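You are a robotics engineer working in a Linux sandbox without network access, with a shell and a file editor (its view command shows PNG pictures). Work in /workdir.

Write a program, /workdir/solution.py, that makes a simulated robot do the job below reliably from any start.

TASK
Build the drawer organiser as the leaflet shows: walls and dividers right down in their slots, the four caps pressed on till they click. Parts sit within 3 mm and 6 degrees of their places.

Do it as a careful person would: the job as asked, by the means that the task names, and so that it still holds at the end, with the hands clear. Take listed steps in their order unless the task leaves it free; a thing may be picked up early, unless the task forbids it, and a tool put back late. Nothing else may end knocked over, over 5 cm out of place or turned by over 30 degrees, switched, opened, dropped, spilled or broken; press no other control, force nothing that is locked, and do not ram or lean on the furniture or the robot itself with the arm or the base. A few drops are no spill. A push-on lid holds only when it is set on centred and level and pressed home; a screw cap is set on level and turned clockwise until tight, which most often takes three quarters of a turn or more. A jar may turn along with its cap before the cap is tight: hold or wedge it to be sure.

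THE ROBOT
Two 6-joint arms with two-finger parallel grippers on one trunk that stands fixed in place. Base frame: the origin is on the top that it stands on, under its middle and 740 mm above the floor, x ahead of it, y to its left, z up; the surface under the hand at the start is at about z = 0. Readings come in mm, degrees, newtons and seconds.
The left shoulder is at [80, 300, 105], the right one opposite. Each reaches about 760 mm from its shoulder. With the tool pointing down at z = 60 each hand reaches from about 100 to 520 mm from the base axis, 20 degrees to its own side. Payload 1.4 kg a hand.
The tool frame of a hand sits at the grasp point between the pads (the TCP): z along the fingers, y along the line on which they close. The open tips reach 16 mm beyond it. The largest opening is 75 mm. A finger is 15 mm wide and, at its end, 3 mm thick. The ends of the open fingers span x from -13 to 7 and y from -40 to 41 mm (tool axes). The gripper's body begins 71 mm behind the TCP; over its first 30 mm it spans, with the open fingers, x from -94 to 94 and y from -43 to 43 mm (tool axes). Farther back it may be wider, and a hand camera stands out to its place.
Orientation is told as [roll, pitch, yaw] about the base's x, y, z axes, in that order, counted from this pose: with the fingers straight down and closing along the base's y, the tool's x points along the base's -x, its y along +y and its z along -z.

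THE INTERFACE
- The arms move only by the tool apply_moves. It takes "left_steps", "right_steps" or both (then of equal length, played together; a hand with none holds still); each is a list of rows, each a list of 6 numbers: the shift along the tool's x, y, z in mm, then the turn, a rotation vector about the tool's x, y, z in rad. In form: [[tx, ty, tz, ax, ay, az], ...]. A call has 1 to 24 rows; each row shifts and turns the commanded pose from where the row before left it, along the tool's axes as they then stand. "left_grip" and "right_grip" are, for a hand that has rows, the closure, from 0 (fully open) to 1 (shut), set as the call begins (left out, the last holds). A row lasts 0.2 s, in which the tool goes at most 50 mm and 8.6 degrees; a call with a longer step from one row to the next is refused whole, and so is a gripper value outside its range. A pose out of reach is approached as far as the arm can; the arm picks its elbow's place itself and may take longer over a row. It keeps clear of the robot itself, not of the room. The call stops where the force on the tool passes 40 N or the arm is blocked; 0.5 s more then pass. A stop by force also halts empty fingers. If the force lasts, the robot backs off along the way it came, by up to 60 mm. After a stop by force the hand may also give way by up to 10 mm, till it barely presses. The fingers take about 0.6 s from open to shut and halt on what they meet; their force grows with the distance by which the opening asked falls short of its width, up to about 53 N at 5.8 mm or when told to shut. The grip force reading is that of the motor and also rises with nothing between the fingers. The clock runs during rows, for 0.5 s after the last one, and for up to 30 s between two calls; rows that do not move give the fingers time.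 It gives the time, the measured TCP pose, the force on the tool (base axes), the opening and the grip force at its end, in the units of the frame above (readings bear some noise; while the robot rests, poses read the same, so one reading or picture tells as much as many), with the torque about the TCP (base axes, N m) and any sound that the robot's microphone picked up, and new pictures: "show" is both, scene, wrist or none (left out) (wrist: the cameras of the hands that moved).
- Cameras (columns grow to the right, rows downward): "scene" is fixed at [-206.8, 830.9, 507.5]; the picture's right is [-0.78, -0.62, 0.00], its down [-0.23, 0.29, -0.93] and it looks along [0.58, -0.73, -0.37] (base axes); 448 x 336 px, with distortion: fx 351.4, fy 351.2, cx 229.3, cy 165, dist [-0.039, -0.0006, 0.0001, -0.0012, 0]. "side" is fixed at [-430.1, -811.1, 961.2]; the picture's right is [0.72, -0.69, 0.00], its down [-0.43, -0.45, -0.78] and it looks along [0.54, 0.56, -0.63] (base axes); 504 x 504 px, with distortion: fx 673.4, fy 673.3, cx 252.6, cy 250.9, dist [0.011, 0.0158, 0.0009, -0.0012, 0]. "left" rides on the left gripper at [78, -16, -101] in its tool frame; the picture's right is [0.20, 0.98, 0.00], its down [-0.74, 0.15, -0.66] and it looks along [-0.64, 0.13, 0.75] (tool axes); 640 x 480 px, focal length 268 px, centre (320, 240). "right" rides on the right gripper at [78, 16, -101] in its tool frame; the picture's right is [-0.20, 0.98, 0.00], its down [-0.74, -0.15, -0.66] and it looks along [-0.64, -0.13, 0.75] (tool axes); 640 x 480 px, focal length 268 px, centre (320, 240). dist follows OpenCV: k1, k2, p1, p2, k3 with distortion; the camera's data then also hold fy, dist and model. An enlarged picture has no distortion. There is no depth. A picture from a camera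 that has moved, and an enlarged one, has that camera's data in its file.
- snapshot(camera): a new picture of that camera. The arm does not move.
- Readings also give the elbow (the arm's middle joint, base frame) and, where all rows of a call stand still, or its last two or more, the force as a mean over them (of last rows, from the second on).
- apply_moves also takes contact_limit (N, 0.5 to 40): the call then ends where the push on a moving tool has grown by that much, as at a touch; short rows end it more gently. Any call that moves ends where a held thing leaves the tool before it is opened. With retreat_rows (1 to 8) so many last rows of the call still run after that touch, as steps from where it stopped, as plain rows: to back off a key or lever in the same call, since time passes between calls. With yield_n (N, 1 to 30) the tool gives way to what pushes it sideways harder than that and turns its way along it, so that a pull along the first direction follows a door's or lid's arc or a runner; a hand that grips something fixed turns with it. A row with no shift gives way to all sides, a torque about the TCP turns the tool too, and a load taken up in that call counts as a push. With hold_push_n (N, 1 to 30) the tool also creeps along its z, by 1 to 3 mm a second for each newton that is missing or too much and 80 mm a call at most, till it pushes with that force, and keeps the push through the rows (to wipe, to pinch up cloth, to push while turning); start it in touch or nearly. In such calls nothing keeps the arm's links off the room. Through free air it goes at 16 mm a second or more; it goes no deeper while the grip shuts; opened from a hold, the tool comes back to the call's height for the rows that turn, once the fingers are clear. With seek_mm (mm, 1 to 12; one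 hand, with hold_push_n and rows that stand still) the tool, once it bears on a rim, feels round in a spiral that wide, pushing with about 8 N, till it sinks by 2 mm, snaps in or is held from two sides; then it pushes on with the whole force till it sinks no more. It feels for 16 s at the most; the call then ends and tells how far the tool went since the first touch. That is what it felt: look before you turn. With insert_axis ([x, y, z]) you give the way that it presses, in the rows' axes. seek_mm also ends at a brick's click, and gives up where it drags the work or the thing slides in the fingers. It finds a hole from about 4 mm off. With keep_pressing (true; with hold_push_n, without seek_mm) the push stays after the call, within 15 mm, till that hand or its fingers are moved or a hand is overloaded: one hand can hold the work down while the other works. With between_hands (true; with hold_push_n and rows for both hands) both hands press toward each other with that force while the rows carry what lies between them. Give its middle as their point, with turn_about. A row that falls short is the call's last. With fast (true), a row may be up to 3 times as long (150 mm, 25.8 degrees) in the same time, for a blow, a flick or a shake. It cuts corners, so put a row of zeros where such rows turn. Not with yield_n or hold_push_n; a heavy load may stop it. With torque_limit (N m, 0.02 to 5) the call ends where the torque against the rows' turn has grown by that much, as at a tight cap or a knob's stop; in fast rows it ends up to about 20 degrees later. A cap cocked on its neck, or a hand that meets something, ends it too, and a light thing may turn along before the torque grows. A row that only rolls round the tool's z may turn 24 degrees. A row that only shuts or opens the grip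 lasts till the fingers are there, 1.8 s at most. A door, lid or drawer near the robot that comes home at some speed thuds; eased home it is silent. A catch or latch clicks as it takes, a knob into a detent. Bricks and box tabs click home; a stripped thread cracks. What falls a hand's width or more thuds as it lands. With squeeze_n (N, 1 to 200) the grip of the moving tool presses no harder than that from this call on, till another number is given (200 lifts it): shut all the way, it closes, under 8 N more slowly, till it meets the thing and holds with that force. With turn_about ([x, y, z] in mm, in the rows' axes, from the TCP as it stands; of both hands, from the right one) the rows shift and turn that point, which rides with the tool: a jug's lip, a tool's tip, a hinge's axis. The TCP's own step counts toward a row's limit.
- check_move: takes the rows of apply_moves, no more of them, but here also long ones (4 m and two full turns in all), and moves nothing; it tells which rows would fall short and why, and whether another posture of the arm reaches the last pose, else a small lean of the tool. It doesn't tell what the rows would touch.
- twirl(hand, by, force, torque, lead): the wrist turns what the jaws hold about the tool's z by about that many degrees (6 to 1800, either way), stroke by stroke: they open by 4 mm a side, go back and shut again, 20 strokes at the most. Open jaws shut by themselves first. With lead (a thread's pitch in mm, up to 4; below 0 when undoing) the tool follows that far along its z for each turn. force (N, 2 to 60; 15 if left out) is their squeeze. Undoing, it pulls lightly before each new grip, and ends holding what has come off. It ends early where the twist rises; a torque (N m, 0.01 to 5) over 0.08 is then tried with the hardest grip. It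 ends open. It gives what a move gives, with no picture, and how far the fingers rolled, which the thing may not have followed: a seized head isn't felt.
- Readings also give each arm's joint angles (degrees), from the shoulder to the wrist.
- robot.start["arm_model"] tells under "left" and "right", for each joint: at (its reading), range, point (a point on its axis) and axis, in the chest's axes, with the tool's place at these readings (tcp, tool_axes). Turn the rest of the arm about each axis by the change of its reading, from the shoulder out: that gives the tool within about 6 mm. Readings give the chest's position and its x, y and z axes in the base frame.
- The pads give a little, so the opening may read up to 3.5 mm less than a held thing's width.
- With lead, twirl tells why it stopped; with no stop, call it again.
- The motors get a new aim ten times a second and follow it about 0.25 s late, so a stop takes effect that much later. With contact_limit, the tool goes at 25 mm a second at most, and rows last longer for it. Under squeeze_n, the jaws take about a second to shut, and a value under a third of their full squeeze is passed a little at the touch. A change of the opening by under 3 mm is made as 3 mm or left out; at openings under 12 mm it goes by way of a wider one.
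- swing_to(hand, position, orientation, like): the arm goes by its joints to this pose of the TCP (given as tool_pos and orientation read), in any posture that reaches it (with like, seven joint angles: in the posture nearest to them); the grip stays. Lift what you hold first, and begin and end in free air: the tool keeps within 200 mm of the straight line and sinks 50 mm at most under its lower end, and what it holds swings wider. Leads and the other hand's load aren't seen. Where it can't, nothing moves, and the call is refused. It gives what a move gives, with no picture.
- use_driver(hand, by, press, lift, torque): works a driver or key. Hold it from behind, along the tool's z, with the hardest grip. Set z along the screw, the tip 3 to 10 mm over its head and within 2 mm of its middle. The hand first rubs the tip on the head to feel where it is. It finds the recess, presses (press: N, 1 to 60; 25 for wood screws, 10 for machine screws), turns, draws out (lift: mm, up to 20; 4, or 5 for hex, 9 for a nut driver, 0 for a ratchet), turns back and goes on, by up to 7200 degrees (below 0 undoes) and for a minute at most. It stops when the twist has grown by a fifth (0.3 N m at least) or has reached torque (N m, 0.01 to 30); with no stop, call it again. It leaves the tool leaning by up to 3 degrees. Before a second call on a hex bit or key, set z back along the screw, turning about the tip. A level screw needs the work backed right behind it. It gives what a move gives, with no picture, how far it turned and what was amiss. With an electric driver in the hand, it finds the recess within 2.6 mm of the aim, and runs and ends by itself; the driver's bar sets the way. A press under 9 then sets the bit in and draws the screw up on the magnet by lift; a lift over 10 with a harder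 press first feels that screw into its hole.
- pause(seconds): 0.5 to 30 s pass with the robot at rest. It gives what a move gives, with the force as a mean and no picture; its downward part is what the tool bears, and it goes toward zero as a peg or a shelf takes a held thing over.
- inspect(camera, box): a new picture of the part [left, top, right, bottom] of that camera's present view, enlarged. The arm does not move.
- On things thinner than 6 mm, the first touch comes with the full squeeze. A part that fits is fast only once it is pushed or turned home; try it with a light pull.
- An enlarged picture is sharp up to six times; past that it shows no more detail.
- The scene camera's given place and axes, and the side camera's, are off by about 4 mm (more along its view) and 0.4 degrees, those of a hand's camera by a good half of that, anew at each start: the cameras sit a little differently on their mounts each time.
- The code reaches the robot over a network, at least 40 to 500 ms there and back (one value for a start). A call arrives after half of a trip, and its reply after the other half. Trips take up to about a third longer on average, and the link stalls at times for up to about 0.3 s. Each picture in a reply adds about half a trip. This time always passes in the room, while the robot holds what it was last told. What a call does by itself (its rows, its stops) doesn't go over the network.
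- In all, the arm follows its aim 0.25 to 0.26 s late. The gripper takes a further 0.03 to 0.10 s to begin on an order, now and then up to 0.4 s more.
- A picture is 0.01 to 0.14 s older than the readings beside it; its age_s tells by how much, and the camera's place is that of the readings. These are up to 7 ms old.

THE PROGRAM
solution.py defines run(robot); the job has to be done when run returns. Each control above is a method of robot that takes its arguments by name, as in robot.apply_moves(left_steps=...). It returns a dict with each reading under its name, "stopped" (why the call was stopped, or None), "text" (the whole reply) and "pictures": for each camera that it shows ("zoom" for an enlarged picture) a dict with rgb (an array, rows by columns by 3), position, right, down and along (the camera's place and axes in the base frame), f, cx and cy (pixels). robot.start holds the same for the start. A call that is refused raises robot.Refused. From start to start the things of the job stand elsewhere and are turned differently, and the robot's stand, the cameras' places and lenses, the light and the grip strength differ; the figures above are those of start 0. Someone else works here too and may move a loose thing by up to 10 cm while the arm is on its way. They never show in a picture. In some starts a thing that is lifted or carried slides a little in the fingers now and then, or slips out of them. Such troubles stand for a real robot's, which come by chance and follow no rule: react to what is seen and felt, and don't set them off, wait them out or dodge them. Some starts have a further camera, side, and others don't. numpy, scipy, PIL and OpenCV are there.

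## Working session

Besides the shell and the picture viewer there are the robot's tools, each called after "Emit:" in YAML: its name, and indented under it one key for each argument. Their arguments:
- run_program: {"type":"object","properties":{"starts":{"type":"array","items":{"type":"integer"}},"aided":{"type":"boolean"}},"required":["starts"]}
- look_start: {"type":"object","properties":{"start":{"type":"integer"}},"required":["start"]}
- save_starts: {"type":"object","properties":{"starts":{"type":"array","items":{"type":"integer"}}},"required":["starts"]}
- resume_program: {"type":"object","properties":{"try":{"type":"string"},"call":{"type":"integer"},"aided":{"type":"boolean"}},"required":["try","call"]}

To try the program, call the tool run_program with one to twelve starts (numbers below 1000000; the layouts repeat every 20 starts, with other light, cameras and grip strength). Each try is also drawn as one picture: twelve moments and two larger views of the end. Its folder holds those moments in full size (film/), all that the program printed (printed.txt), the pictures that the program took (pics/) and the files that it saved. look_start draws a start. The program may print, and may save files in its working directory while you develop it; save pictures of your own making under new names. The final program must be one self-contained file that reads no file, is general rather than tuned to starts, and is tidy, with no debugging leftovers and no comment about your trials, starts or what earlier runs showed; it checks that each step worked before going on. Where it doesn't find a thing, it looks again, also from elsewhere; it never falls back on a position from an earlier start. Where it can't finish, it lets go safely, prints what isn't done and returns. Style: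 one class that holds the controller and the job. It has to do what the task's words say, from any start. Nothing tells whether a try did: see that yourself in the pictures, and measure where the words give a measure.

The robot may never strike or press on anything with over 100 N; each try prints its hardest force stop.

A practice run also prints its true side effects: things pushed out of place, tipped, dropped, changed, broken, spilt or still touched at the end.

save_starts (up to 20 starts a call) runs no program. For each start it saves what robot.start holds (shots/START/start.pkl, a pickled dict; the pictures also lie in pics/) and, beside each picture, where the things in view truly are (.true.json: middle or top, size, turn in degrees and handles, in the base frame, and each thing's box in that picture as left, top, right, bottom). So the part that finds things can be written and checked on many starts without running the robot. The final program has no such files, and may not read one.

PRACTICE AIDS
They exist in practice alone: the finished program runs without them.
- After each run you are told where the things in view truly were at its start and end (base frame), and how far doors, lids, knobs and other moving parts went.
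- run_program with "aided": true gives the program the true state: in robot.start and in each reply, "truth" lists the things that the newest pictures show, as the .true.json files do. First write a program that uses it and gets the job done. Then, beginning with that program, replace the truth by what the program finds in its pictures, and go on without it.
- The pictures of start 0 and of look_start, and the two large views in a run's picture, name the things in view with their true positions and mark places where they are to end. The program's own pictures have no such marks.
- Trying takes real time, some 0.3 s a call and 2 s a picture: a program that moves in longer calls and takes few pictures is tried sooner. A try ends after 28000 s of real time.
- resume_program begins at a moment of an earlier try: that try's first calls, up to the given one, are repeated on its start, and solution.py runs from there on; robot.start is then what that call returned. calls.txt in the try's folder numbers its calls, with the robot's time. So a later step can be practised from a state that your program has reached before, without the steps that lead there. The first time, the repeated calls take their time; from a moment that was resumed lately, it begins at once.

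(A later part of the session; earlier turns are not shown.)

Emit:
run_program:
  starts: [441,442,443,444,446,448,450,457,459,470]
  aided: true

```text
start 441: the program ran to its end; ended at 2310 s after 1560 calls; force stops 0; side effects: none; picture: runs/057_start441/film.png
truly, at the start (base frame, mm): organiser bottom middle [351.0, 23.0, 6.0], turned -177.0 degrees; corner post middle [405.0, 448.0, 41.0], turned -90.0 degrees; corner post middle [390.0, 201.0, 32.0], turned -43.0 degrees; corner post middle [405.0, 324.0, 41.0], turned -90.0 degrees; corner post middle [405.0, 262.0, 41.0], turned -90.0 degrees; long organiser wall middle [248.0, 355.0, 37.0], turned -90.0 degrees; short organiser wall middle [335.0, -160.0, 37.0], turned 0.0 degrees; long organiser wall middle [294.0, 355.0, 37.0], turned -90.0 degrees; short organiser wall middle [335.0, -208.0, 37.0], turned 0.0 degrees; long divider middle [340.0, 355.0, 37.0], turned -90.0 degrees; cross divider middle [335.0, -256.0, 37.0], turned 0.0 degrees; cross divider middle [334.0, -304.0, 37.0], turned 0.0 degrees; cross divider middle [334.0, -352.0, 37.0], turned 0.0 degrees; post cap middle [496.0, 455.0, 18.0], turned -170.0 degrees; post cap middle [431.0, 376.0, 18.0], turned 86.0 degrees; post cap middle [470.0, 324.0, 19.0], turned -90.0 degrees
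truly, at the end (base frame, mm): organiser bottom middle [351.0, 23.0, 6.0], turned -177.0 degrees; corner post middle [223.0, 104.0, 35.0], turned -87.0 degrees; corner post middle [469.0, 118.0, 35.0], turned -177.0 degrees; corner post middle [480.0, -58.0, 35.0], turned 93.0 degrees; corner post middle [233.0, -72.0, 35.0], turned 3.0 degrees; long organiser wall middle [357.0, -65.0, 40.0], turned -177.0 degrees; short organiser wall middle [474.0, 31.0, 40.0], turned 93.0 degrees; long organiser wall middle [346.0, 111.0, 40.0], turned -177.0 degrees; short organiser wall middle [228.0, 16.0, 40.0], turned 93.0 degrees; long divider middle [352.0, 24.0, 40.0], turned -177.0 degrees; cross divider middle [422.0, 28.0, 40.0], turned 93.0 degrees; cross divider middle [368.0, 25.0, 40.0], turned 93.0 degrees; cross divider middle [306.0, 21.0, 40.0], turned 93.0 degrees; post cap middle [480.0, -58.0, 68.0], turned -176.0 degrees; post cap middle [469.0, 118.0, 68.0], turned 93.0 degrees; post cap middle [233.0, -72.0, 68.0], turned -177.0 degrees
The organiser is built.
failed 0

start 442: the program ran to its end; ended at 2496 s after 1584 calls; force stops 0; side effects: none; picture: runs/057_start442/film.png
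truly, at the start (base frame, mm): organiser bottom middle [325.0, 47.0, 6.0], turned 91.0 degrees; corner post middle [405.0, 448.0, 41.0], turned -90.0 degrees; corner post middle [470.0, 234.0, 41.0], turned -148.0 degrees; corner post middle [369.0, 308.0, 38.0], turned -5.0 degrees; corner post middle [384.0, 166.0, 24.0], turned 30.0 degrees; long organiser wall middle [248.0, 355.0, 37.0], turned -90.0 degrees; short organiser wall middle [283.0, -167.0, 37.0], turned 4.0 degrees; long organiser wall middle [294.0, 355.0, 37.0], turned -90.0 degrees; short organiser wall middle [286.0, -214.0, 37.0], turned 4.0 degrees; long divider middle [338.0, 355.0, 37.0], turned -90.0 degrees; cross divider middle [289.0, -262.0, 37.0], turned 4.0 degrees; cross divider middle [293.0, -310.0, 37.0], turned 4.0 degrees; cross divider middle [296.0, -358.0, 37.0], turned 4.0 degrees; post cap middle [470.0, 448.0, 19.0], turned -90.0 degrees; post cap middle [446.0, 361.0, 17.0], turned 33.0 degrees; post cap middle [494.0, 306.0, 17.0], turned 55.0 degrees
truly, at the end (base frame, mm): organiser bottom middle [325.0, 47.0, 6.0], turned 91.0 degrees; corner post middle [239.0, -77.0, 35.0], turned 1.0 degrees; corner post middle [410.0, 172.0, 35.0], turned -179.0 degrees; corner post middle [234.0, 169.0, 35.0], turned -89.0 degrees; corner post middle [415.0, -74.0, 35.0], turned 91.0 degrees; long organiser wall middle [413.0, 50.0, 40.0], turned 91.0 degrees; short organiser wall middle [328.0, -75.0, 40.0], turned 1.0 degrees; long organiser wall middle [237.0, 46.0, 40.0], turned 91.0 degrees; short organiser wall middle [322.0, 171.0, 40.0], turned 1.0 degrees; long divider middle [325.0, 48.0, 40.0], turned 91.0 degrees; cross divider middle [326.0, -22.0, 40.0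], turned 1.0 degrees; cross divider middle [325.0, 32.0, 40.0], turned 1.0 degrees; cross divider middle [323.0, 94.0, 40.0], turned 1.0 degrees; post cap middle [234.0, 169.0, 68.0], turned -89.0 degrees; post cap middle [239.0, -77.0, 68.0], turned -179.0 degrees; post cap middle [410.0, 172.0, 68.0], turned 1.0 degrees
The organiser is built.
failed 1

start 443: the program ran to its end; ended at 2317 s after 1455 calls; force stops 0; side effects: none; picture: runs/057_start443/film.png
truly, at the start (base frame, mm): organiser bottom middle [360.0, -50.0, 6.0], turned -90.0 degrees; corner post middle [398.0, 350.0, 41.0], turned -93.0 degrees; corner post middle [524.0, 85.0, 32.0], turned -73.0 degrees; corner post middle [392.0, 226.0, 41.0], turned -93.0 degrees; corner post middle [389.0, 164.0, 41.0], turned -93.0 degrees; long organiser wall middle [237.0, 265.0, 37.0], turned -93.0 degrees; short organiser wall middle [322.0, -244.0, 37.0], turned -7.0 degrees; long organiser wall middle [283.0, 263.0, 37.0], turned -93.0 degrees; short organiser wall middle [316.0, -292.0, 37.0], turned -7.0 degrees; long divider middle [329.0, 260.0, 37.0], turned -93.0 degrees; cross divider middle [310.0, -339.0, 37.0], turned -7.0 degrees; cross divider middle [304.0, -387.0, 37.0], turned -7.0 degrees; cross divider middle [298.0, -435.0, 37.0], turned -7.0 degrees; post cap middle [463.0, 347.0, 19.0], turned -93.0 degrees; post cap middle [434.0, 277.0, 18.0], turned -80.0 degrees; post cap middle [481.0, 227.0, 17.0], turned 2.0 degrees
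truly, at the end (base frame, mm): organiser bottom middle [360.0, -50.0, 6.0], turned -90.0 degrees; corner post middle [448.0, -173.0, 35.0], turned 90.0 degrees; corner post middle [448.0, 73.0, 35.0], turned 180.0 degrees; corner post middle [272.0, -173.0, 35.0], turned 0.0 degrees; corner post middle [272.0, 73.0, 35.0], turned -90.0 degrees; long organiser wall middle [448.0, -50.0, 40.0], turned -90.0 degrees; short organiser wall middle [359.0, 73.0, 40.0], turned 0.0 degrees; long organiser wall middle [272.0, -50.0, 40.0], turned -90.0 degrees; short organiser wall middle [361.0, -173.0, 40.0], turned 0.0 degrees; long divider middle [360.0, -50.0, 40.0], turned -90.0 degrees; cross divider middle [360.0, 20.0, 40.0], turned 0.0 degrees; cross divider middle [360.0, -34.0, 40.0], turned 0.0 degrees; cross divider middle [360.0, -96.0, 40.0], turned 0.0 degrees; post cap middle [272.0, 73.0, 68.0], turned 0.0 degrees; post cap middle [448.0, 73.0, 68.0], turned -90.0 degrees; post cap middle [272.0, -173.0, 68.0], turned 0.0 degrees
The organiser is built.
failed 1

start 444: the program ran to its end; ended at 2298 s after 1506 calls; force stops 0; side effects: none; picture: runs/057_start444/film.png
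truly, at the start (base frame, mm): organiser bottom middle [371.0, -158.0, 6.0], turned -1.0 degrees; corner post middle [355.0, 248.0, 41.0], turned -90.0 degrees; corner post middle [355.0, 186.0, 41.0], turned -90.0 degrees; corner post middle [393.0, 7.0, 18.0], turned 29.0 degrees; corner post middle [319.0, 56.0, 37.0], turned 90.0 degrees; long organiser wall middle [198.0, 155.0, 37.0], turned -90.0 degrees; short organiser wall middle [239.0, -365.0, 37.0], turned 5.0 degrees; long organiser wall middle [244.0, 155.0, 37.0], turned -90.0 degrees; short organiser wall middle [243.0, -412.0, 37.0], turned 5.0 degrees; long divider middle [288.0, 155.0, 37.0], turned -90.0 degrees; cross divider middle [247.0, -460.0, 37.0], turned 5.0 degrees; cross divider middle [250.0, -508.0, 37.0], turned 5.0 degrees; cross divider middle [254.0, -556.0, 37.0], turned 5.0 degrees; post cap middle [451.0, 240.0, 18.0], turned 85.0 degrees; post cap middle [420.0, 186.0, 19.0], turned -90.0 degrees; post cap middle [383.0, 136.0, 18.0], turned 122.0 degrees
truly, at the end (base frame, mm): organiser bottom middle [371.0, -158.0, 6.0], turned -1.0 degrees; corner post middle [492.0, -249.0, 35.0], turned 89.0 degrees; corner post middle [496.0, -73.0, 35.0], turned 179.0 degrees; corner post middle [250.0, -67.0, 35.0], turned -91.0 degrees; corner post middle [246.0, -243.0, 35.0], turned -1.0 degrees; long organiser wall middle [372.0, -69.0, 40.0], turned 179.0 degrees; short organiser wall middle [494.0, -161.0, 40.0], turned -91.0 degrees; long organiser wall middle [368.0, -246.0, 40.0], turned 179.0 degrees; short organiser wall middle [247.0, -154.0, 40.0], turned 89.0 degrees; long divider middle [370.0, -158.0, 40.0], turned 178.0 degrees; cross divider middle [440.0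, -160.0, 40.0], turned -91.0 degrees; cross divider middle [386.0, -159.0, 40.0], turned 89.0 degrees; cross divider middle [324.0, -157.0, 40.0], turned 89.0 degrees; post cap middle [246.0, -243.0, 68.0], turned -1.0 degrees; post cap middle [250.0, -67.0, 68.0], turned -91.0 degrees; post cap middle [492.0, -249.0, 68.0], turned 89.0 degrees
The organiser is built.
failed 1

start 446: the program ran to its end; ended at 2567 s after 1571 calls; force stops 0; side effects: none; picture: runs/057_start446/film.png
truly, at the start (base frame, mm): organiser bottom middle [355.0, -167.0, 6.0], turned 3.0 degrees; corner post middle [405.0, 248.0, 41.0], turned -90.0 degrees; corner post middle [405.0, 186.0, 41.0], turned -90.0 degrees; corner post middle [365.0, 93.0, 21.0], turned 18.0 degrees; corner post middle [455.0, -7.0, 12.0], turned 60.0 degrees; long organiser wall middle [248.0, 155.0, 37.0], turned -90.0 degrees; short organiser wall middle [282.0, -345.0, 37.0], turned 10.0 degrees; long organiser wall middle [294.0, 155.0, 37.0], turned -90.0 degrees; short organiser wall middle [290.0, -392.0, 37.0], turned 10.0 degrees; long divider middle [340.0, 155.0, 37.0], turned -90.0 degrees; cross divider middle [298.0, -440.0, 37.0], turned 10.0 degrees; cross divider middle [307.0, -487.0, 37.0], turned 10.0 degrees; cross divider middle [315.0, -534.0, 37.0], turned 10.0 degrees; post cap middle [470.0, 248.0, 19.0], turned -90.0 degrees; post cap middle [433.0, 146.0, 17.0], turned -8.0 degrees; post cap middle [470.0, 124.0, 19.0], turned -90.0 degrees
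truly, at the end (base frame, mm): organiser bottom middle [355.0, -167.0, 6.0], turned 3.0 degrees; corner post middle [483.0, -249.0, 35.0], turned 93.0 degrees; corner post middle [474.0, -73.0, 35.0], turned -178.0 degrees; corner post middle [228.0, -86.0, 35.0], turned -87.0 degrees; corner post middle [237.0, -262.0, 35.0], turned 3.0 degrees; long organiser wall middle [351.0, -80.0, 40.0], turned -177.0 degrees; short organiser wall middle [478.0, -162.0, 40.0], turned 93.0 degrees; long organiser wall middle [359.0, -256.0, 40.0], turned -177.0 degrees; short organiser wall middle [232.0, -174.0, 40.0], turned 93.0 degrees; long divider middle [355.0, -168.0, 40.0], turned -177.0 degrees; cross divider middle [425.0, -165.0, 40.0], turned 93.0 degrees; cross divider middle [371.0, -167.0, 40.0], turned 93.0 degrees; cross divider middle [309.0, -171.0, 40.0], turned 93.0 degrees; post cap middle [483.0, -249.0, 68.0], turned 93.0 degrees; post cap middle [474.0, -73.0, 68.0], turned 2.0 degrees; post cap middle [237.0, -262.0, 68.0], turned -87.0 degrees
The organiser is built.
failed 0

start 448: the program ran to its end; ended at 3107 s after 1739 calls; force stops 0; side effects: none; picture: runs/057_start448/film.png
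truly, at the start (base frame, mm): organiser bottom middle [374.0, -148.0, 6.0], turned -172.0 degrees; corner post middle [405.0, 298.0, 41.0], turned -90.0 degrees; corner post middle [535.0, 49.0, 32.0], turned 177.0 degrees; corner post middle [372.0, 183.0, 41.0], turned 11.0 degrees; corner post middle [377.0, 127.0, 41.0], turned 93.0 degrees; long organiser wall middle [248.0, 205.0, 37.0], turned -90.0 degrees; short organiser wall middle [294.0, -315.0, 37.0], turned -4.0 degrees; long organiser wall middle [294.0, 205.0, 37.0], turned -90.0 degrees; short organiser wall middle [291.0, -363.0, 37.0], turned -4.0 degrees; long divider middle [340.0, 205.0, 37.0], turned -90.0 degrees; cross divider middle [288.0, -410.0, 37.0], turned -4.0 degrees; cross divider middle [285.0, -458.0, 37.0], turned -4.0 degrees; cross divider middle [282.0, -506.0, 37.0], turned -4.0 degrees; post cap middle [502.0, 299.0, 18.0], turned 73.0 degrees; post cap middle [431.0, 241.0, 17.0], turned 69.0 degrees; post cap middle [470.0, 174.0, 19.0], turned -90.0 degrees
truly, at the end (base frame, mm): organiser bottom middle [374.0, -148.0, 6.0], turned -172.0 degrees; corner post middle [239.0, -79.0, 35.0], turned -81.0 degrees; corner post middle [483.0, -43.0, 35.0], turned -172.0 degrees; corner post middle [265.0, -253.0, 35.0], turned 8.0 degrees; corner post middle [509.0, -217.0, 35.0], turned 99.0 degrees; long organiser wall middle [361.0, -61.0, 40.0], turned -171.0 degrees; short organiser wall middle [496.0, -130.0, 40.0], turned -82.0 degrees; long organiser wall middle [386.0, -235.0, 40.0], turned -171.0 degrees; short organiser wall middle [252.0, -167.0, 40.0], turned 98.0 degrees; long divider middle [373.0, -148.0, 40.0], turned -171.0 degrees; cross divider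 middle [443.0, -138.0, 40.0], turned 98.0 degrees; cross divider middle [389.0, -146.0, 40.0], turned 98.0 degrees; cross divider middle [328.0, -155.0, 40.0], turned 98.0 degrees; post cap middle [509.0, -217.0, 68.0], turned 9.0 degrees; post cap middle [483.0, -43.0, 68.0], turned 8.0 degrees; post cap middle [239.0, -79.0, 68.0], turned -172.0 degrees
The organiser is built.
failed 0

start 450: the program ran to its end; ended at 2830 s after 1463 calls; force stops 0; side effects: none; picture: runs/057_start450/film.png
truly, at the start (base frame, mm): organiser bottom middle [334.0, -109.0, 6.0], turned -169.0 degrees; corner post middle [369.0, 274.0, 21.0], turned -28.0 degrees; corner post middle [430.0, 31.0, 19.0], turned -79.0 degrees; corner post middle [405.0, 174.0, 41.0], turned -90.0 degrees; corner post middle [382.0, 81.0, 41.0], turned 82.0 degrees; long organiser wall middle [248.0, 205.0, 37.0], turned -90.0 degrees; short organiser wall middle [325.0, -311.0, 37.0], turned 0.0 degrees; long organiser wall middle [294.0, 205.0, 37.0], turned -90.0 degrees; short organiser wall middle [325.0, -359.0, 37.0], turned 0.0 degrees; long divider middle [338.0, 205.0, 37.0], turned -90.0 degrees; cross divider middle [325.0, -407.0, 37.0], turned 0.0 degrees; cross divider middle [326.0, -455.0, 37.0], turned 0.0 degrees; cross divider middle [326.0, -503.0, 37.0], turned 0.0 degrees; post cap middle [524.0, 273.0, 9.0], turned -179.0 degrees; post cap middle [382.0, 235.0, 17.0], turned -31.0 degrees; post cap middle [470.0, 174.0, 19.0], turned -90.0 degrees
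truly, at the end (base frame, mm): organiser bottom middle [334.0, -109.0, 6.0], turned -169.0 degrees; corner post middle [196.0, -46.0, 35.0], turned -79.0 degrees; corner post middle [438.0, 0.0, 35.0], turned -169.0 degrees; corner post middle [229.0, -218.0, 35.0], turned 11.0 degrees; corner post middle [471.0, -173.0, 35.0], turned 101.0 degrees; long organiser wall middle [318.0, -23.0, 40.0], turned -169.0 degrees; short organiser wall middle [455.0, -87.0, 40.0], turned -79.0 degrees; long organiser wall middle [350.0, -196.0, 40.0], turned -169.0 degrees; short organiser wall middle [212.0, -132.0, 40.0], turned 101.0 degrees; long divider middle [334.0, -109.0, 40.0], turned -169.0 degrees; cross divider middle [403.0, -97.0, 40.0], turned -79.0 degrees; cross divider middle [350.0, -106.0, 40.0], turned -79.0 degrees; cross divider middle [289.0, -118.0, 40.0], turned -79.0 degrees; post cap middle [196.0, -46.0, 68.0], turned 101.0 degrees; post cap middle [229.0, -218.0, 68.0], turned -79.0 degrees; post cap middle [471.0, -173.0, 68.0], turned -169.0 degrees
The organiser is built.
failed 0

start 457: the program ran to its end; ended at 2409 s after 1776 calls; force stops 0; side effects: none; picture: runs/057_start457/film.png
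truly, at the start (base frame, mm): organiser bottom middle [437.0, 53.0, 6.0], turned 177.0 degrees; corner post middle [466.0, 458.0, 30.0], turned -91.0 degrees; corner post middle [516.0, 203.0, 32.0], turned 68.0 degrees; corner post middle [405.0, 324.0, 41.0], turned -90.0 degrees; corner post middle [371.0, 193.0, 12.0], turned -56.0 degrees; long organiser wall middle [248.0, 355.0, 37.0], turned -90.0 degrees; short organiser wall middle [329.0, -163.0, 37.0], turned 11.0 degrees; long organiser wall middle [294.0, 355.0, 37.0], turned -90.0 degrees; short organiser wall middle [338.0, -211.0, 37.0], turned 11.0 degrees; long divider middle [340.0, 355.0, 37.0], turned -90.0 degrees; cross divider middle [346.0, -258.0, 37.0], turned 11.0 degrees; cross divider middle [355.0, -305.0, 37.0], turned 11.0 degrees; cross divider middle [364.0, -352.0, 37.0], turned 11.0 degrees; post cap middle [378.0, 449.0, 18.0], turned -76.0 degrees; post cap middle [430.0, 395.0, 17.0], turned 106.0 degrees; post cap middle [470.0, 324.0, 19.0], turned -90.0 degrees
truly, at the end (base frame, mm): organiser bottom middle [407.0, 50.0, 6.0], turned 178.0 degrees; corner post middle [288.0, 143.0, 35.0], turned -92.0 degrees; corner post middle [527.0, -43.0, 35.0], turned 88.0 degrees; corner post middle [534.0, 134.0, 35.0], turned 178.0 degrees; corner post middle [281.0, -33.0, 35.0], turned -2.0 degrees; long organiser wall middle [404.0, -38.0, 40.0], turned 178.0 degrees; short organiser wall middle [530.0, 45.0, 40.0], turned 88.0 degrees; long organiser wall middle [411.0, 138.0, 40.0], turned 178.0 degrees; short organiser wall middle [284.0, 55.0, 40.0], turned 88.0 degrees; long divider middle [407.0, 50.0, 40.0], turned 178.0 degrees; cross divider middle [477.0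, 47.0, 40.0], turned 88.0 degrees; cross divider middle [423.0, 49.0, 40.0], turned 87.0 degrees; cross divider middle [361.0, 51.0, 40.0], turned 88.0 degrees; post cap middle [534.0, 134.0, 68.0], turned -92.0 degrees; post cap middle [527.0, -43.0, 68.0], turned 88.0 degrees; post cap middle [281.0, -33.0, 68.0], turned 178.0 degrees
The organiser is built.
failed 2

start 459: the program ran to its end; ended at 2904 s after 1739 calls; force stops 0; side effects: none; picture: runs/057_start459/film.png
truly, at the start (base frame, mm): organiser bottom middle [403.0, 51.0, 6.0], turned 170.0 degrees; corner post middle [439.0, 447.0, 33.0], turned 179.0 degrees; corner post middle [593.0, 212.0, 32.0], turned -44.0 degrees; corner post middle [439.0, 241.0, 30.0], turned 51.0 degrees; corner post middle [466.0, 189.0, 12.0], turned -165.0 degrees; long organiser wall middle [248.0, 355.0, 37.0], turned -90.0 degrees; short organiser wall middle [318.0, -149.0, 37.0], turned 5.0 degrees; long organiser wall middle [294.0, 355.0, 37.0], turned -90.0 degrees; short organiser wall middle [322.0, -197.0, 37.0], turned 5.0 degrees; long divider middle [340.0, 355.0, 37.0], turned -90.0 degrees; cross divider middle [326.0, -245.0, 37.0], turned 5.0 degrees; cross divider middle [330.0, -292.0, 37.0], turned 5.0 degrees; cross divider middle [335.0, -340.0, 37.0], turned 5.0 degrees; post cap middle [471.0, 448.0, 19.0], turned -91.0 degrees; post cap middle [470.0, 386.0, 19.0], turned -90.0 degrees; post cap middle [470.0, 324.0, 19.0], turned -90.0 degrees
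truly, at the end (base frame, mm): organiser bottom middle [403.0, 51.0, 6.0], turned 171.0 degrees; corner post middle [296.0, 158.0, 35.0], turned -100.0 degrees; corner post middle [509.0, -56.0, 35.0], turned 81.0 degrees; corner post middle [539.0, 117.0, 35.0], turned 171.0 degrees; corner post middle [267.0, -16.0, 35.0], turned -10.0 degrees; long organiser wall middle [388.0, -36.0, 40.0], turned 171.0 degrees; short organiser wall middle [524.0, 31.0, 40.0], turned 80.0 degrees; long organiser wall middle [417.0, 138.0, 40.0], turned 171.0 degrees; short organiser wall middle [281.0, 71.0, 40.0], turned 80.0 degrees; long divider middle [402.0, 51.0, 40.0], turned 171.0 degrees; cross divider middle [471.0, 39.0, 40.0], turned 80.0 degrees; cross divider middle [418.0, 48.0, 40.0], turned 80.0 degrees; cross divider middle [357.0, 58.0, 40.0], turned 80.0 degrees; post cap middle [296.0, 158.0, 68.0], turned -99.0 degrees; post cap middle [539.0, 117.0, 68.0], turned -99.0 degrees; post cap middle [509.0, -56.0, 68.0], turned -100.0 degrees
The organiser is built.
failed 0

start 470: the program ran to its end; ended at 2982 s after 1580 calls; force stops 0; side effects: none; picture: runs/057_start470/film.png
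truly, at the start (base frame, mm): organiser bottom middle [334.0, -109.0, 6.0], turned -169.0 degrees; corner post middle [369.0, 274.0, 21.0], turned -28.0 degrees; corner post middle [430.0, 31.0, 19.0], turned -79.0 degrees; corner post middle [405.0, 174.0, 41.0], turned -90.0 degrees; corner post middle [382.0, 81.0, 41.0], turned 82.0 degrees; long organiser wall middle [248.0, 205.0, 37.0], turned -90.0 degrees; short organiser wall middle [325.0, -311.0, 37.0], turned 0.0 degrees; long organiser wall middle [294.0, 205.0, 37.0], turned -90.0 degrees; short organiser wall middle [325.0, -359.0, 37.0], turned 0.0 degrees; long divider middle [338.0, 205.0, 37.0], turned -90.0 degrees; cross divider middle [325.0, -407.0, 37.0], turned 0.0 degrees; cross divider middle [326.0, -455.0, 37.0], turned 0.0 degrees; cross divider middle [326.0, -503.0, 37.0], turned 0.0 degrees; post cap middle [524.0, 273.0, 9.0], turned -179.0 degrees; post cap middle [382.0, 235.0, 17.0], turned -31.0 degrees; post cap middle [470.0, 174.0, 19.0], turned -90.0 degrees
truly, at the end (base frame, mm): organiser bottom middle [334.0, -109.0, 6.0], turned -169.0 degrees; corner post middle [196.0, -46.0, 35.0], turned -79.0 degrees; corner post middle [438.0, 0.0, 35.0], turned -169.0 degrees; corner post middle [229.0, -219.0, 35.0], turned 11.0 degrees; corner post middle [471.0, -173.0, 35.0], turned 101.0 degrees; long organiser wall middle [317.0, -23.0, 40.0], turned -169.0 degrees; short organiser wall middle [455.0, -86.0, 40.0], turned -79.0 degrees; long organiser wall middle [351.0, -196.0, 40.0], turned -169.0 degrees; short organiser wall middle [213.0, -133.0, 40.0], turned 101.0 degrees; long divider middle [334.0, -110.0, 40.0], turned -169.0 degrees; cross divider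 middle [403.0, -96.0, 40.0], turned -79.0 degrees; cross divider middle [350.0, -106.0, 40.0], turned 101.0 degrees; cross divider middle [289.0, -118.0, 40.0], turned 101.0 degrees; post cap middle [229.0, -219.0, 68.0], turned 100.0 degrees; post cap middle [471.0, -173.0, 68.0], turned 11.0 degrees; post cap middle [438.0, 0.0, 68.0], turned -169.0 degrees
The organiser is built.
failed 0
```

```bash
cd /workdir/dev; cat > tr6.py <<'EOF'
import json,glob,numpy as np,collections,re
np.set_printoptions(precision=1,suppress=True,linewidth=190)
R=[]
for f in sorted(glob.glob('/workdir/runs/057_*/trials.txt')):
    for l in open(f):
        d=json.loads(l); d['run']=f[18:26]
        if 'end' not in d: print('no try',d['run'],d['over']); continue
        e=np.array(d['end']); d['ok']=int(e[:,2].max()<47.5); d['z']=e[:,2].max(); m=np.array(d['mid']); d['zm']=m[:,2].max(); d['mx']=m[0,0]; d['mp']=np.ptp(m[:,2]); d['ex']=e[0,0]
        R.append(d)
def tab(name,bins,S=None,f=None):
    S=S or R
    x=np.array([f(r) if f else r[name] for r in S]); y=np.array([r['ok'] for r in S]); i=np.digitize(x,bins)
    print('%-8s'%name,'  '.join('%s:%d%%(%d)'%(('<%g'%bins[k] if k<len(bins) else '>'),100*y[i==k].mean(),(i==k).sum()) for k in range(len(bins)+1) if (i==k).any()))
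print(len(R),np.mean([r['ok'] for r in R])); tab('share',[.2,.7,1.1]); tab('aL',[-2]); tab('a2',[3]); tab('zm',[48,50,52,53,53.7,54.2]); tab('|mx|',[.5,1,2,3],f=lambda r:abs(r['mx'])); tab('settled',[.5])
S=[r for r in R if r['share']>=1]; print('share>=1'); tab('aL',[-2],S); tab('a2',[3],S); tab('zm',[48,50,52,53,53.7,54.2],S);tab('F',[.8,1.2,2],S)
for r in S:
    if not r['ok']: print(r['run'],r['kind'],r['key'],r['n'],r['share'],r['side'],'F%.1f'%r['F'],np.ravel(r['over']),np.ravel(r['mid']),np.ravel(r['end'])[[0,2,5]])
EOF
python3 tr6.py; grep -hE "^(mid|in) " ../runs/057_*/say.txt | grep -A1 "^mid" | grep -v "^--" | paste - - | cut -c1-170
```

```text
400 0.89
share    <0.2:73%(88)  <0.7:95%(67)  <1.1:93%(168)  >:90%(77)
aL       <-2:90%(206)  >:87%(194)
a2       <3:87%(196)  >:90%(204)
zm       <48:100%(57)  <50:100%(187)  <52:99%(104)  <53:66%(9)  <53.7:22%(9)  <54.2:100%(1)  >:0%(33)
|mx|     <0.5:90%(95)  <1:96%(76)  <2:85%(113)  <3:86%(65)  >:86%(51)
settled  <0.5:87%(157)  >:90%(243)
share>=1
aL       <-2:95%(121)  >:90%(124)
a2       <3:92%(130)  >:93%(115)
zm       <48:100%(24)  <50:100%(114)  <52:100%(82)  <53:71%(7)  <53.7:16%(6)  <54.2:100%(1)  >:0%(11)
F        <0.8:91%(34)  <1.2:88%(70)  <2:93%(101)  >:100%(40)
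start441 long wall [ 0. 88.] 1 1.3 -1 F1.2 [-0.2 -0.5  0.9 -0.2 -0.5  0.8] [ 1.1 -1.4 50.1  1.  -1.6 53.4] [ 1.  48.2 49.5]
start441 long wall [  0. -88.] 5 1.3 -1 F2.0 [-0.1 -0.1  0.3 -0.1  0.5 -0.1] [ 3.   0.8 51.7  2.9  1.1 55.2] [ 3.  51.7 55.2]
start441 short wall [123.   0.] 4 1.0 1 F1.5 [ 0.  -0.3 -0.7  0.   0.6 -0.8] [ 1.1 -1.3 54.9  1.1 -1.5 55.8] [ 1.1 54.9 55.8]
start441 short wall [123.   0.] 6 1.0 1 F1.4 [ 0.4 -0.6  0.9  0.4  0.1  1.4] [ 0.4 -2.6 59.8  0.4 -2.5 62. ] [ 0.4 59.8 62. ]
start443 short wall [-123.    0.] 3 1.3 -1 F1.1 [-1.2 -0.2  1.1 -1.2  0.2  0.7] [-1.6 -1.9 54.2 -1.6 -1.1 53.7] [-1.6 54.2 53.7]
start443 short wall [123.   0.] 6 1.0 -1 F1.9 [-0.4 -0.2  0.2 -0.4 -0.2 -0.3] [-1.4  1.5 54.6 -1.4  0.7 53.8] [-1.4 54.6 53.8]
start444 long wall [ 0. 88.] 1 1.0 1 F1.6 [0.2 0.2 0.5 0.2 0.4 0.6] [ 2.5  2.5 49.8  2.5  1.9 53.3] [ 1.8 47.9 47.9]
start448 short wall [-123.    0.] 2 1.3 -1 F0.5 [ 0.4  0.2 -1.   0.4  0.  -0.9] [ 1.4 -0.3 54.5  1.4 -0.4 55.7] [ 1.4 54.5 55.7]
start448 long wall [  0. -88.] 1 1.0 1 F1.0 [ 0.9  0.8 -0.7  0.9  0.  -0.2] [ 3.  -0.1 51.   3.   1.1 53.1] [ 1.9 50.2 51.3]
start448 long wall [  0. -88.] 2 1.3 1 F1.3 [ 0.6 -0.1 -0.   0.6 -0.1  0.1] [ 2.   0.3 53.8  2.   1.7 55.2] [ 2.  53.8 55.2]
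start448 long wall [ 0. 88.] 9 1.0 -1 F1.1 [ 0.6  1.2 -3.   0.6  0.2 -0.9] [-5.6 -1.8 55.4 -5.6 -1.4 53.2] [-5.6 55.4 53.2]
start457 long wall [ 0. 88.] 1 1.3 -1 F1.1 [ 0.6 -0.1 -1.1  0.6 -0.4 -0.6] [ 3.3 -1.2 49.9  3.3 -1.4 53.1] [ 3.1 51.2 52.7]
start457 long wall [ 0. 88.] 2 1.0 -1 F0.9 [-0.   0.  -0.2 -0.   0.  -0. ] [ 2.4 -2.6 50.   2.4 -3.1 52.4] [ 3.  52.1 52.5]
start459 short wall [-123.    0.] 1 1.0 1 F0.5 [ 0.5  0.1 -0.8  0.5  0.1 -1. ] [-0.3  2.9 53.3 -0.3  2.3 52.9] [ 2.  54.  55.8]
start459 short wall [-123.    0.] 5 1.0 1 F0.5 [0.  0.  0.5 0.  0.2 0.8] [-2.4  4.7 52.3 -2.5  4.4 50.9] [ 1.2 52.7 54.6]
start459 short wall [123.   0.] 9 1.0 1 F1.1 [ 0.1  0.3 -0.4  0.1 -0.2 -0.7] [ 3.4  0.2 52.   3.4  1.1 54.2] [ 3.4 52.  54.2]
start470 short wall [-123.    0.] 9 1.0 -1 F1.0 [ 0.3  0.5 -1.1  0.3  0.1 -0.6] [ 1.3  0.1 54.   1.3  1.3 55.2] [ 1.3 54.  55.2]
start470 long wall [ 0. 88.] 9 1.3 -1 F1.6 [-0.1  0.6  1.1 -0.1  1.   0.9] [-1.3  1.4 55.7 -1.3  0.9 54.2] [-1.3 55.7 54.2]
mid 544 1 0.62 [-2.1  2.5 50.5 -2.1  1.7 48.9]	in 545 [-0.2 -0.6 43.2 -0.2 -1.2 42.1]
mid 794 -1 0.89 [ 1.4 -2.  47.6  1.4 -3.  50.3]	in 795 [ 1.1 -0.8 42.3  1.1  0.3 43.8]
mid 955 -1 1.55 [ 1.8 -2.  52.7  1.8 -1.9 55.4]	in 955 [ 1.8 -2.  52.7  1.8 -1.9 55.4]
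mid 976 -1 1.54 [ 2.2 -4.6 50.1  2.2 -4.9 51.5]	in 977 [ 1.1 -0.4 41.6  1.1 -1.1 42.6]
mid 1141 1 1.47 [-0.5  2.  48.5 -0.5  2.3 47.7]	in 1142 [-0.9 -0.6 41.6 -0.9 -0.7 41.3]
mid 636 1 1.03 [ 1.6  1.8 48.1  1.6  2.2 50.8]	in 637 [-0.7  0.3 44.  -0.7 -0.5 44.6]
mid 771 -1 1.52 [-1.7 -4.6 48.8 -1.7 -5.1 48. ]	in 772 [ 0.3  0.  42.2  0.3 -0.3 42. ]
mid 917 -1 0.61 [-0.3 -1.1 50.8 -0.3 -1.  49.6]	in 918 [-0.9  0.6 42.7 -0.9  0.8 42.1]
mid 1059 1 1.80 [ 0.7  2.7 49.5  0.7  3.3 50.4]	in 1060 [ 0.2  1.1 42.1  0.2  0.8 42.9]
mid 603 -1 0.78 [ 0.5 -3.7 47.3  0.5 -2.2 49.5]	in 604 [ 1.2  0.  40.4  1.2 -0.6 42.5]
mid 750 -1 0.85 [-2.5 -1.8 50.1 -2.5 -0.9 48.9]	in 751 [-0.2 -0.2 42.5 -0.2 -0.2 41.9]
mid 879 -1 1.90 [-0.4 -1.  48.8 -0.4 -1.4 47.7]	in 880 [-1.3  1.1 43.3 -1.3  1.5 42.8]
mid 1020 -1 1.34 [ 0.1 -1.9 50.3  0.1 -2.1 48.1]	in 1021 [ 0.2 -0.1 42.8  0.2 -0.2 41.3]
mid 584 -1 0.99 [ 1.1 -1.  49.   1.1 -0.4 50. ]	in 585 [ 0.4  0.3 42.9  0.4  0.3 43.6]
mid 737 1 1.15 [ 1.4  1.3 47.6  1.4  2.  50.1]	in 738 [ 0.8 -0.4 42.1  0.8  0.1 43. ]
mid 900 1 2.50 [ 1.9  1.4 49.1  1.9  1.  50.1]	in 901 [-0.   0.  44.  -0.   0.1 43.6]
mid 1051 -1 1.70 [ 5.6  0.2 46.3  5.6 -0.  52.3]	in 1052 [ 1.   1.8 43.4  1.   0.3 44.5]
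mid 606 1 1.03 [-1.3  2.1 52.7 -1.3  2.1 51.5]	in 607 [ 0.4  0.1 44.2  0.4  0.4 43.9]
mid 772 1 2.32 [-0.4  3.8 50.1 -0.4  3.2 49.5]	in 773 [-0.6  0.  44.3 -0.6  0.2 43.7]
mid 922 1 1.25 [ 1.4  0.8 49.1  1.4  1.5 51.2]	in 923 [ 0.  -0.7 42.2 -0.  -0.  44.7]
mid 1073 1 1.66 [ 3.5  3.5 46.7  3.4  3.7 50.6]	in 1074 [ 0.6  0.3 43.4  0.6  0.6 44.8]
mid 598 -1 0.37 [-1.1 -2.  55.  -1.1 -1.2 55.2]	in 598 [-1.1 -2.  55.  -1.1 -1.2 55.2]
mid 614 -1 0.38 [-0.5 -3.2 54.9 -0.5 -3.7 54.9]	in 614 [-0.5 -3.2 54.9 -0.5 -3.7 54.9]
mid 630 -1 0.37 [-2.  -1.5 53.3 -2.  -1.6 51.8]	in 631 [-1.2  0.7 46.  -1.2  0.9 45.4]
mid 773 1 2.11 [ 0.1  2.5 49.9  0.1  2.9 49.9]	in 774 [ 0.2  0.9 43.6  0.2  1.  43.9]
mid 968 1 0.97 [ 0.3  1.2 48.   0.3  1.2 50.1]	in 969 [ 0.1  0.6 40.6  0.1  0.9 41.1]
mid 1133 -1 1.07 [ 2.3 -0.7 45.9  2.2 -1.  51.1]	in 1134 [-0.4 -0.2 42.4 -0.5 -0.1 44. ]
mid 571 -1 0.98 [ 1.9 -1.2 48.4  1.9 -0.8 49.7]	in 572 [ 0.4  0.8 41.1  0.4  0.1 41.3]
mid 731 1 1.05 [ 1.2  1.2 48.   1.2  1.2 51. ]	in 732 [-0.5  0.7 41.3 -0.5  0.1 42.1]
mid 873 1 2.35 [-0.4  1.8 50.6 -0.4  1.1 50.5]	in 874 [ 0.2 -0.6 44.6  0.2 -0.  44.3]
mid 1007 -1 1.22 [ 4.4  0.8 46.6  4.4  0.6 51.7]	in 1008 [ 0.8  1.9 44.   0.7  1.1 45.5]
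mid 740 1 0.49 [-0.5  2.5 48.5 -0.5  1.8 46.1]	in 741 [-0.3 -0.7 42.9 -0.3 -1.5 42.3]
mid 906 -1 0.89 [ 3.8 -0.9 47.7  3.8 -2.  50. ]	in 907 [ 3.1 -0.5 47.6  3.1 -1.2 49.9]
mid 928 -1 0.87 [ 3.5 -1.  52.5  3.5 -2.7 55.4]	in 928 [ 3.5 -1.  52.5  3.5 -2.7 55.4]
mid 949 -1 0.89 [ 2.6  1.4 53.6  2.6  1.2 55.2]	in 949 [ 2.6  1.4 53.6  2.6  1.2 55.2]
mid 967 -1 0.87 [ 3.  -0.8 45.   2.9 -2.5 48.3]	in 968 [ 0.7 -0.  40.6  0.7 -0.5 43. ]
mid 1118 1 1.24 [-0.5  1.2 51.5 -0.5  1.9 50.3]	in 1119 [ 0.8  0.3 43.5  0.8  0.9 43.8]
mid 1293 -1 1.45 [ 2.2 -1.2 47.8  2.2 -1.3 50.8]	in 1294 [ 0.1  0.2 41.1  0.1 -0.3 42. ]
mid 725 1 0.51 [ 0.4  2.8 55.3  0.4  3.2 55.2]	in 725 [ 0.4  2.8 55.3  0.4  3.2 55.2]
mid 740 1 0.52 [ 0.6  2.6 54.7  0.6  2.6 54.9]	in 740 [ 0.6  2.6 54.7  0.6  2.6 54.9]
mid 760 1 0.51 [-0.9 -0.5 52.9 -0.9 -0.1 52.9]	in 761 [ 0.2 -1.5 43.3  0.2 -1.1 43. ]
mid 939 -1 0.90 [ 1.4 -0.8 48.6  1.4 -2.1 49.4]	in 940 [ 0.3 -0.8 41.   0.3 -0.  41.6]
mid 1093 1 1.13 [-0.6  0.8 49.2 -0.7  1.6 47.4]	in 1094 [-0.1  0.2 41.4 -0.1  0.5 40.6]
mid 1286 -1 1.48 [ 1.2 -0.8 48.   1.2 -1.3 49.6]	in 1287 [ 0.9  0.1 41.9  0.9  0.4 43.1]
mid 656 -1 0.98 [ 1.9 -2.1 47.3  1.9 -1.7 49.1]	in 657 [ 0.9 -0.  38.5  0.9 -0.2 39.4]
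mid 797 1 1.06 [ 2.3  1.7 48.7  2.3  2.8 50.8]	in 798 [ 0.1  0.6 41.9  0.1  0.2 43.5]
mid 943 1 2.34 [-0.2  2.7 51.4 -0.2  2.4 50.5]	in 944 [-0.2  0.6 43.8 -0.2 -0.1 43.5]
mid 1097 -1 1.22 [ 4.5 -0.1 46.8  4.4  0.2 52.4]	in 1098 [ 0.6  1.2 45.2  0.6  1.1 45.6]
```

```bash
cd /workdir/dev; for d in ../runs/057_*; do echo "== $d"; grep -E "INJECTED|LODGED|HIGH|UNSEATED|BESIDE|LOST|CAME|FAILED|thud|MEND|FLIPPED|NO PLATE|NO ROUTE|ASIDE|LAY" $d/say.txt | cut -c1-140; done
```

```text
== ../runs/057_start441
INJECTED stuck 547
LODGED 554 [-0.3 -0.4 22.  -0.3 -0.3 19.7]
NO ROUTE 669 right [-54.9 -25.  105.5  69.5   0.3  -0. ] [  5.4  -1.9 105.7  48.   56.6  82.2] [197.4  20.  276.2 101.6 146.8  20.   31.5 24
LODGED 1153 [-0.2 -0.5 24.4 -0.2 -0.2 23.1]
== ../runs/057_start442
LOST post 0.00 [378.  160.1 185.8]
FAILED 231
INJECTED stuck 1123
LODGED 1131 [ 1.   0.8 12.1  1.  -0.  13. ]
== ../runs/057_start443
ASIDE 209 cap [435.  105.5   8.3] 1.13
NO ROUTE 410 right [-55.  -24.9 105.2  70.    0.5   0.3] [-42.  -54.  142.4  73.   60.5  96.8] [196.8  20.   97.5 100.4 102.3  20.   24.9  2
FAILED 464
INJECTED stuck 1114
LODGED 1122 [-0.4 -0.5  9.8 -0.4 -1.5 10.1]
LODGED 1204 [ 0.1  0.7 14.9  0.1 -0.7 16.6]
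== ../runs/057_start444
FAILED 275
INJECTED stuck 741
LODGED 748 [0.6 0.4 8.5 0.6 0.1 9. ]
== ../runs/057_start446
NO ROUTE 315 right [-55.  -25.  105.5  69.6  -0.4  -0.1] [57.7 24.1 67.8 65.8 14.1 29.4] [197.6  20.  356.8 102.  142.3  20.   18.9 261.1]
INJECTED stuck 610
LODGED 617 [-0.  -0.4 23.8 -0.   0.5 23.2]
== ../runs/057_start448
NO ROUTE 307 right [-55.1 -25.5 105.5  69.9   0.2  -0. ] [ 7.1 14.5 94.7 36.4 44.3 99.8] [200.4  20.  328.1 103.7 145.5  20.   38.1 347.8]
LODGED 789 [ 0.4  0.8 13.4  0.4 -0.1 12.4]
LODGED 984 [-0.   0.1 -0.1 -0.   1.   3.4]
INJECTED stuck 1302
LODGED 1309 [-0.2 -0.  12.1 -0.2  0.7 11.7]
== ../runs/057_start450
INJECTED stuck 733
LODGED 740 [-0.1  0.2 31.5 -0.1  0.  32.9]
== ../runs/057_start457
NO ROUTE 428 right [-54.7 -24.7 104.9  69.7   0.2  -0.6] [ 11.2   3.7 103.7  75.   54.8  99.2] [194.6  20.  244.8 101.1 117.9  20.   43.6 18
NO ROUTE 488 right [-54.7 -24.7 104.9  69.7   0.2  -0.6] [18.6  3.7 90.5 77.  28.2 73.7] [194.5  20.  244.8 101.1 152.3  20.   34.  201. ]
FAILED 601
FAILED 951
INJECTED stuck 1358
LODGED 1366 [ 0.8 -0.2 12.5  0.8  0.6 13. ]
== ../runs/057_start459
INJECTED stuck 943
LODGED 950 [ 0.5 -0.1  8.4  0.5  0.7  9. ]
LODGED 1399 [ 0.1  0.1  0.1  0.1 -0.4  0.4]
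== ../runs/057_start470
NO ROUTE 425 left [ 54.7 -24.9 105.3  69.7  -0.1  -0.1] [-50.5  36.6  61.4  61.6 -32.8 -12.8] [198.9  20.  376.3 102.4 102.4  20.   31.  281
INJECTED stuck 799
LODGED 806 [-0.5  0.8 33.  -0.5  0.7 34.2]
```

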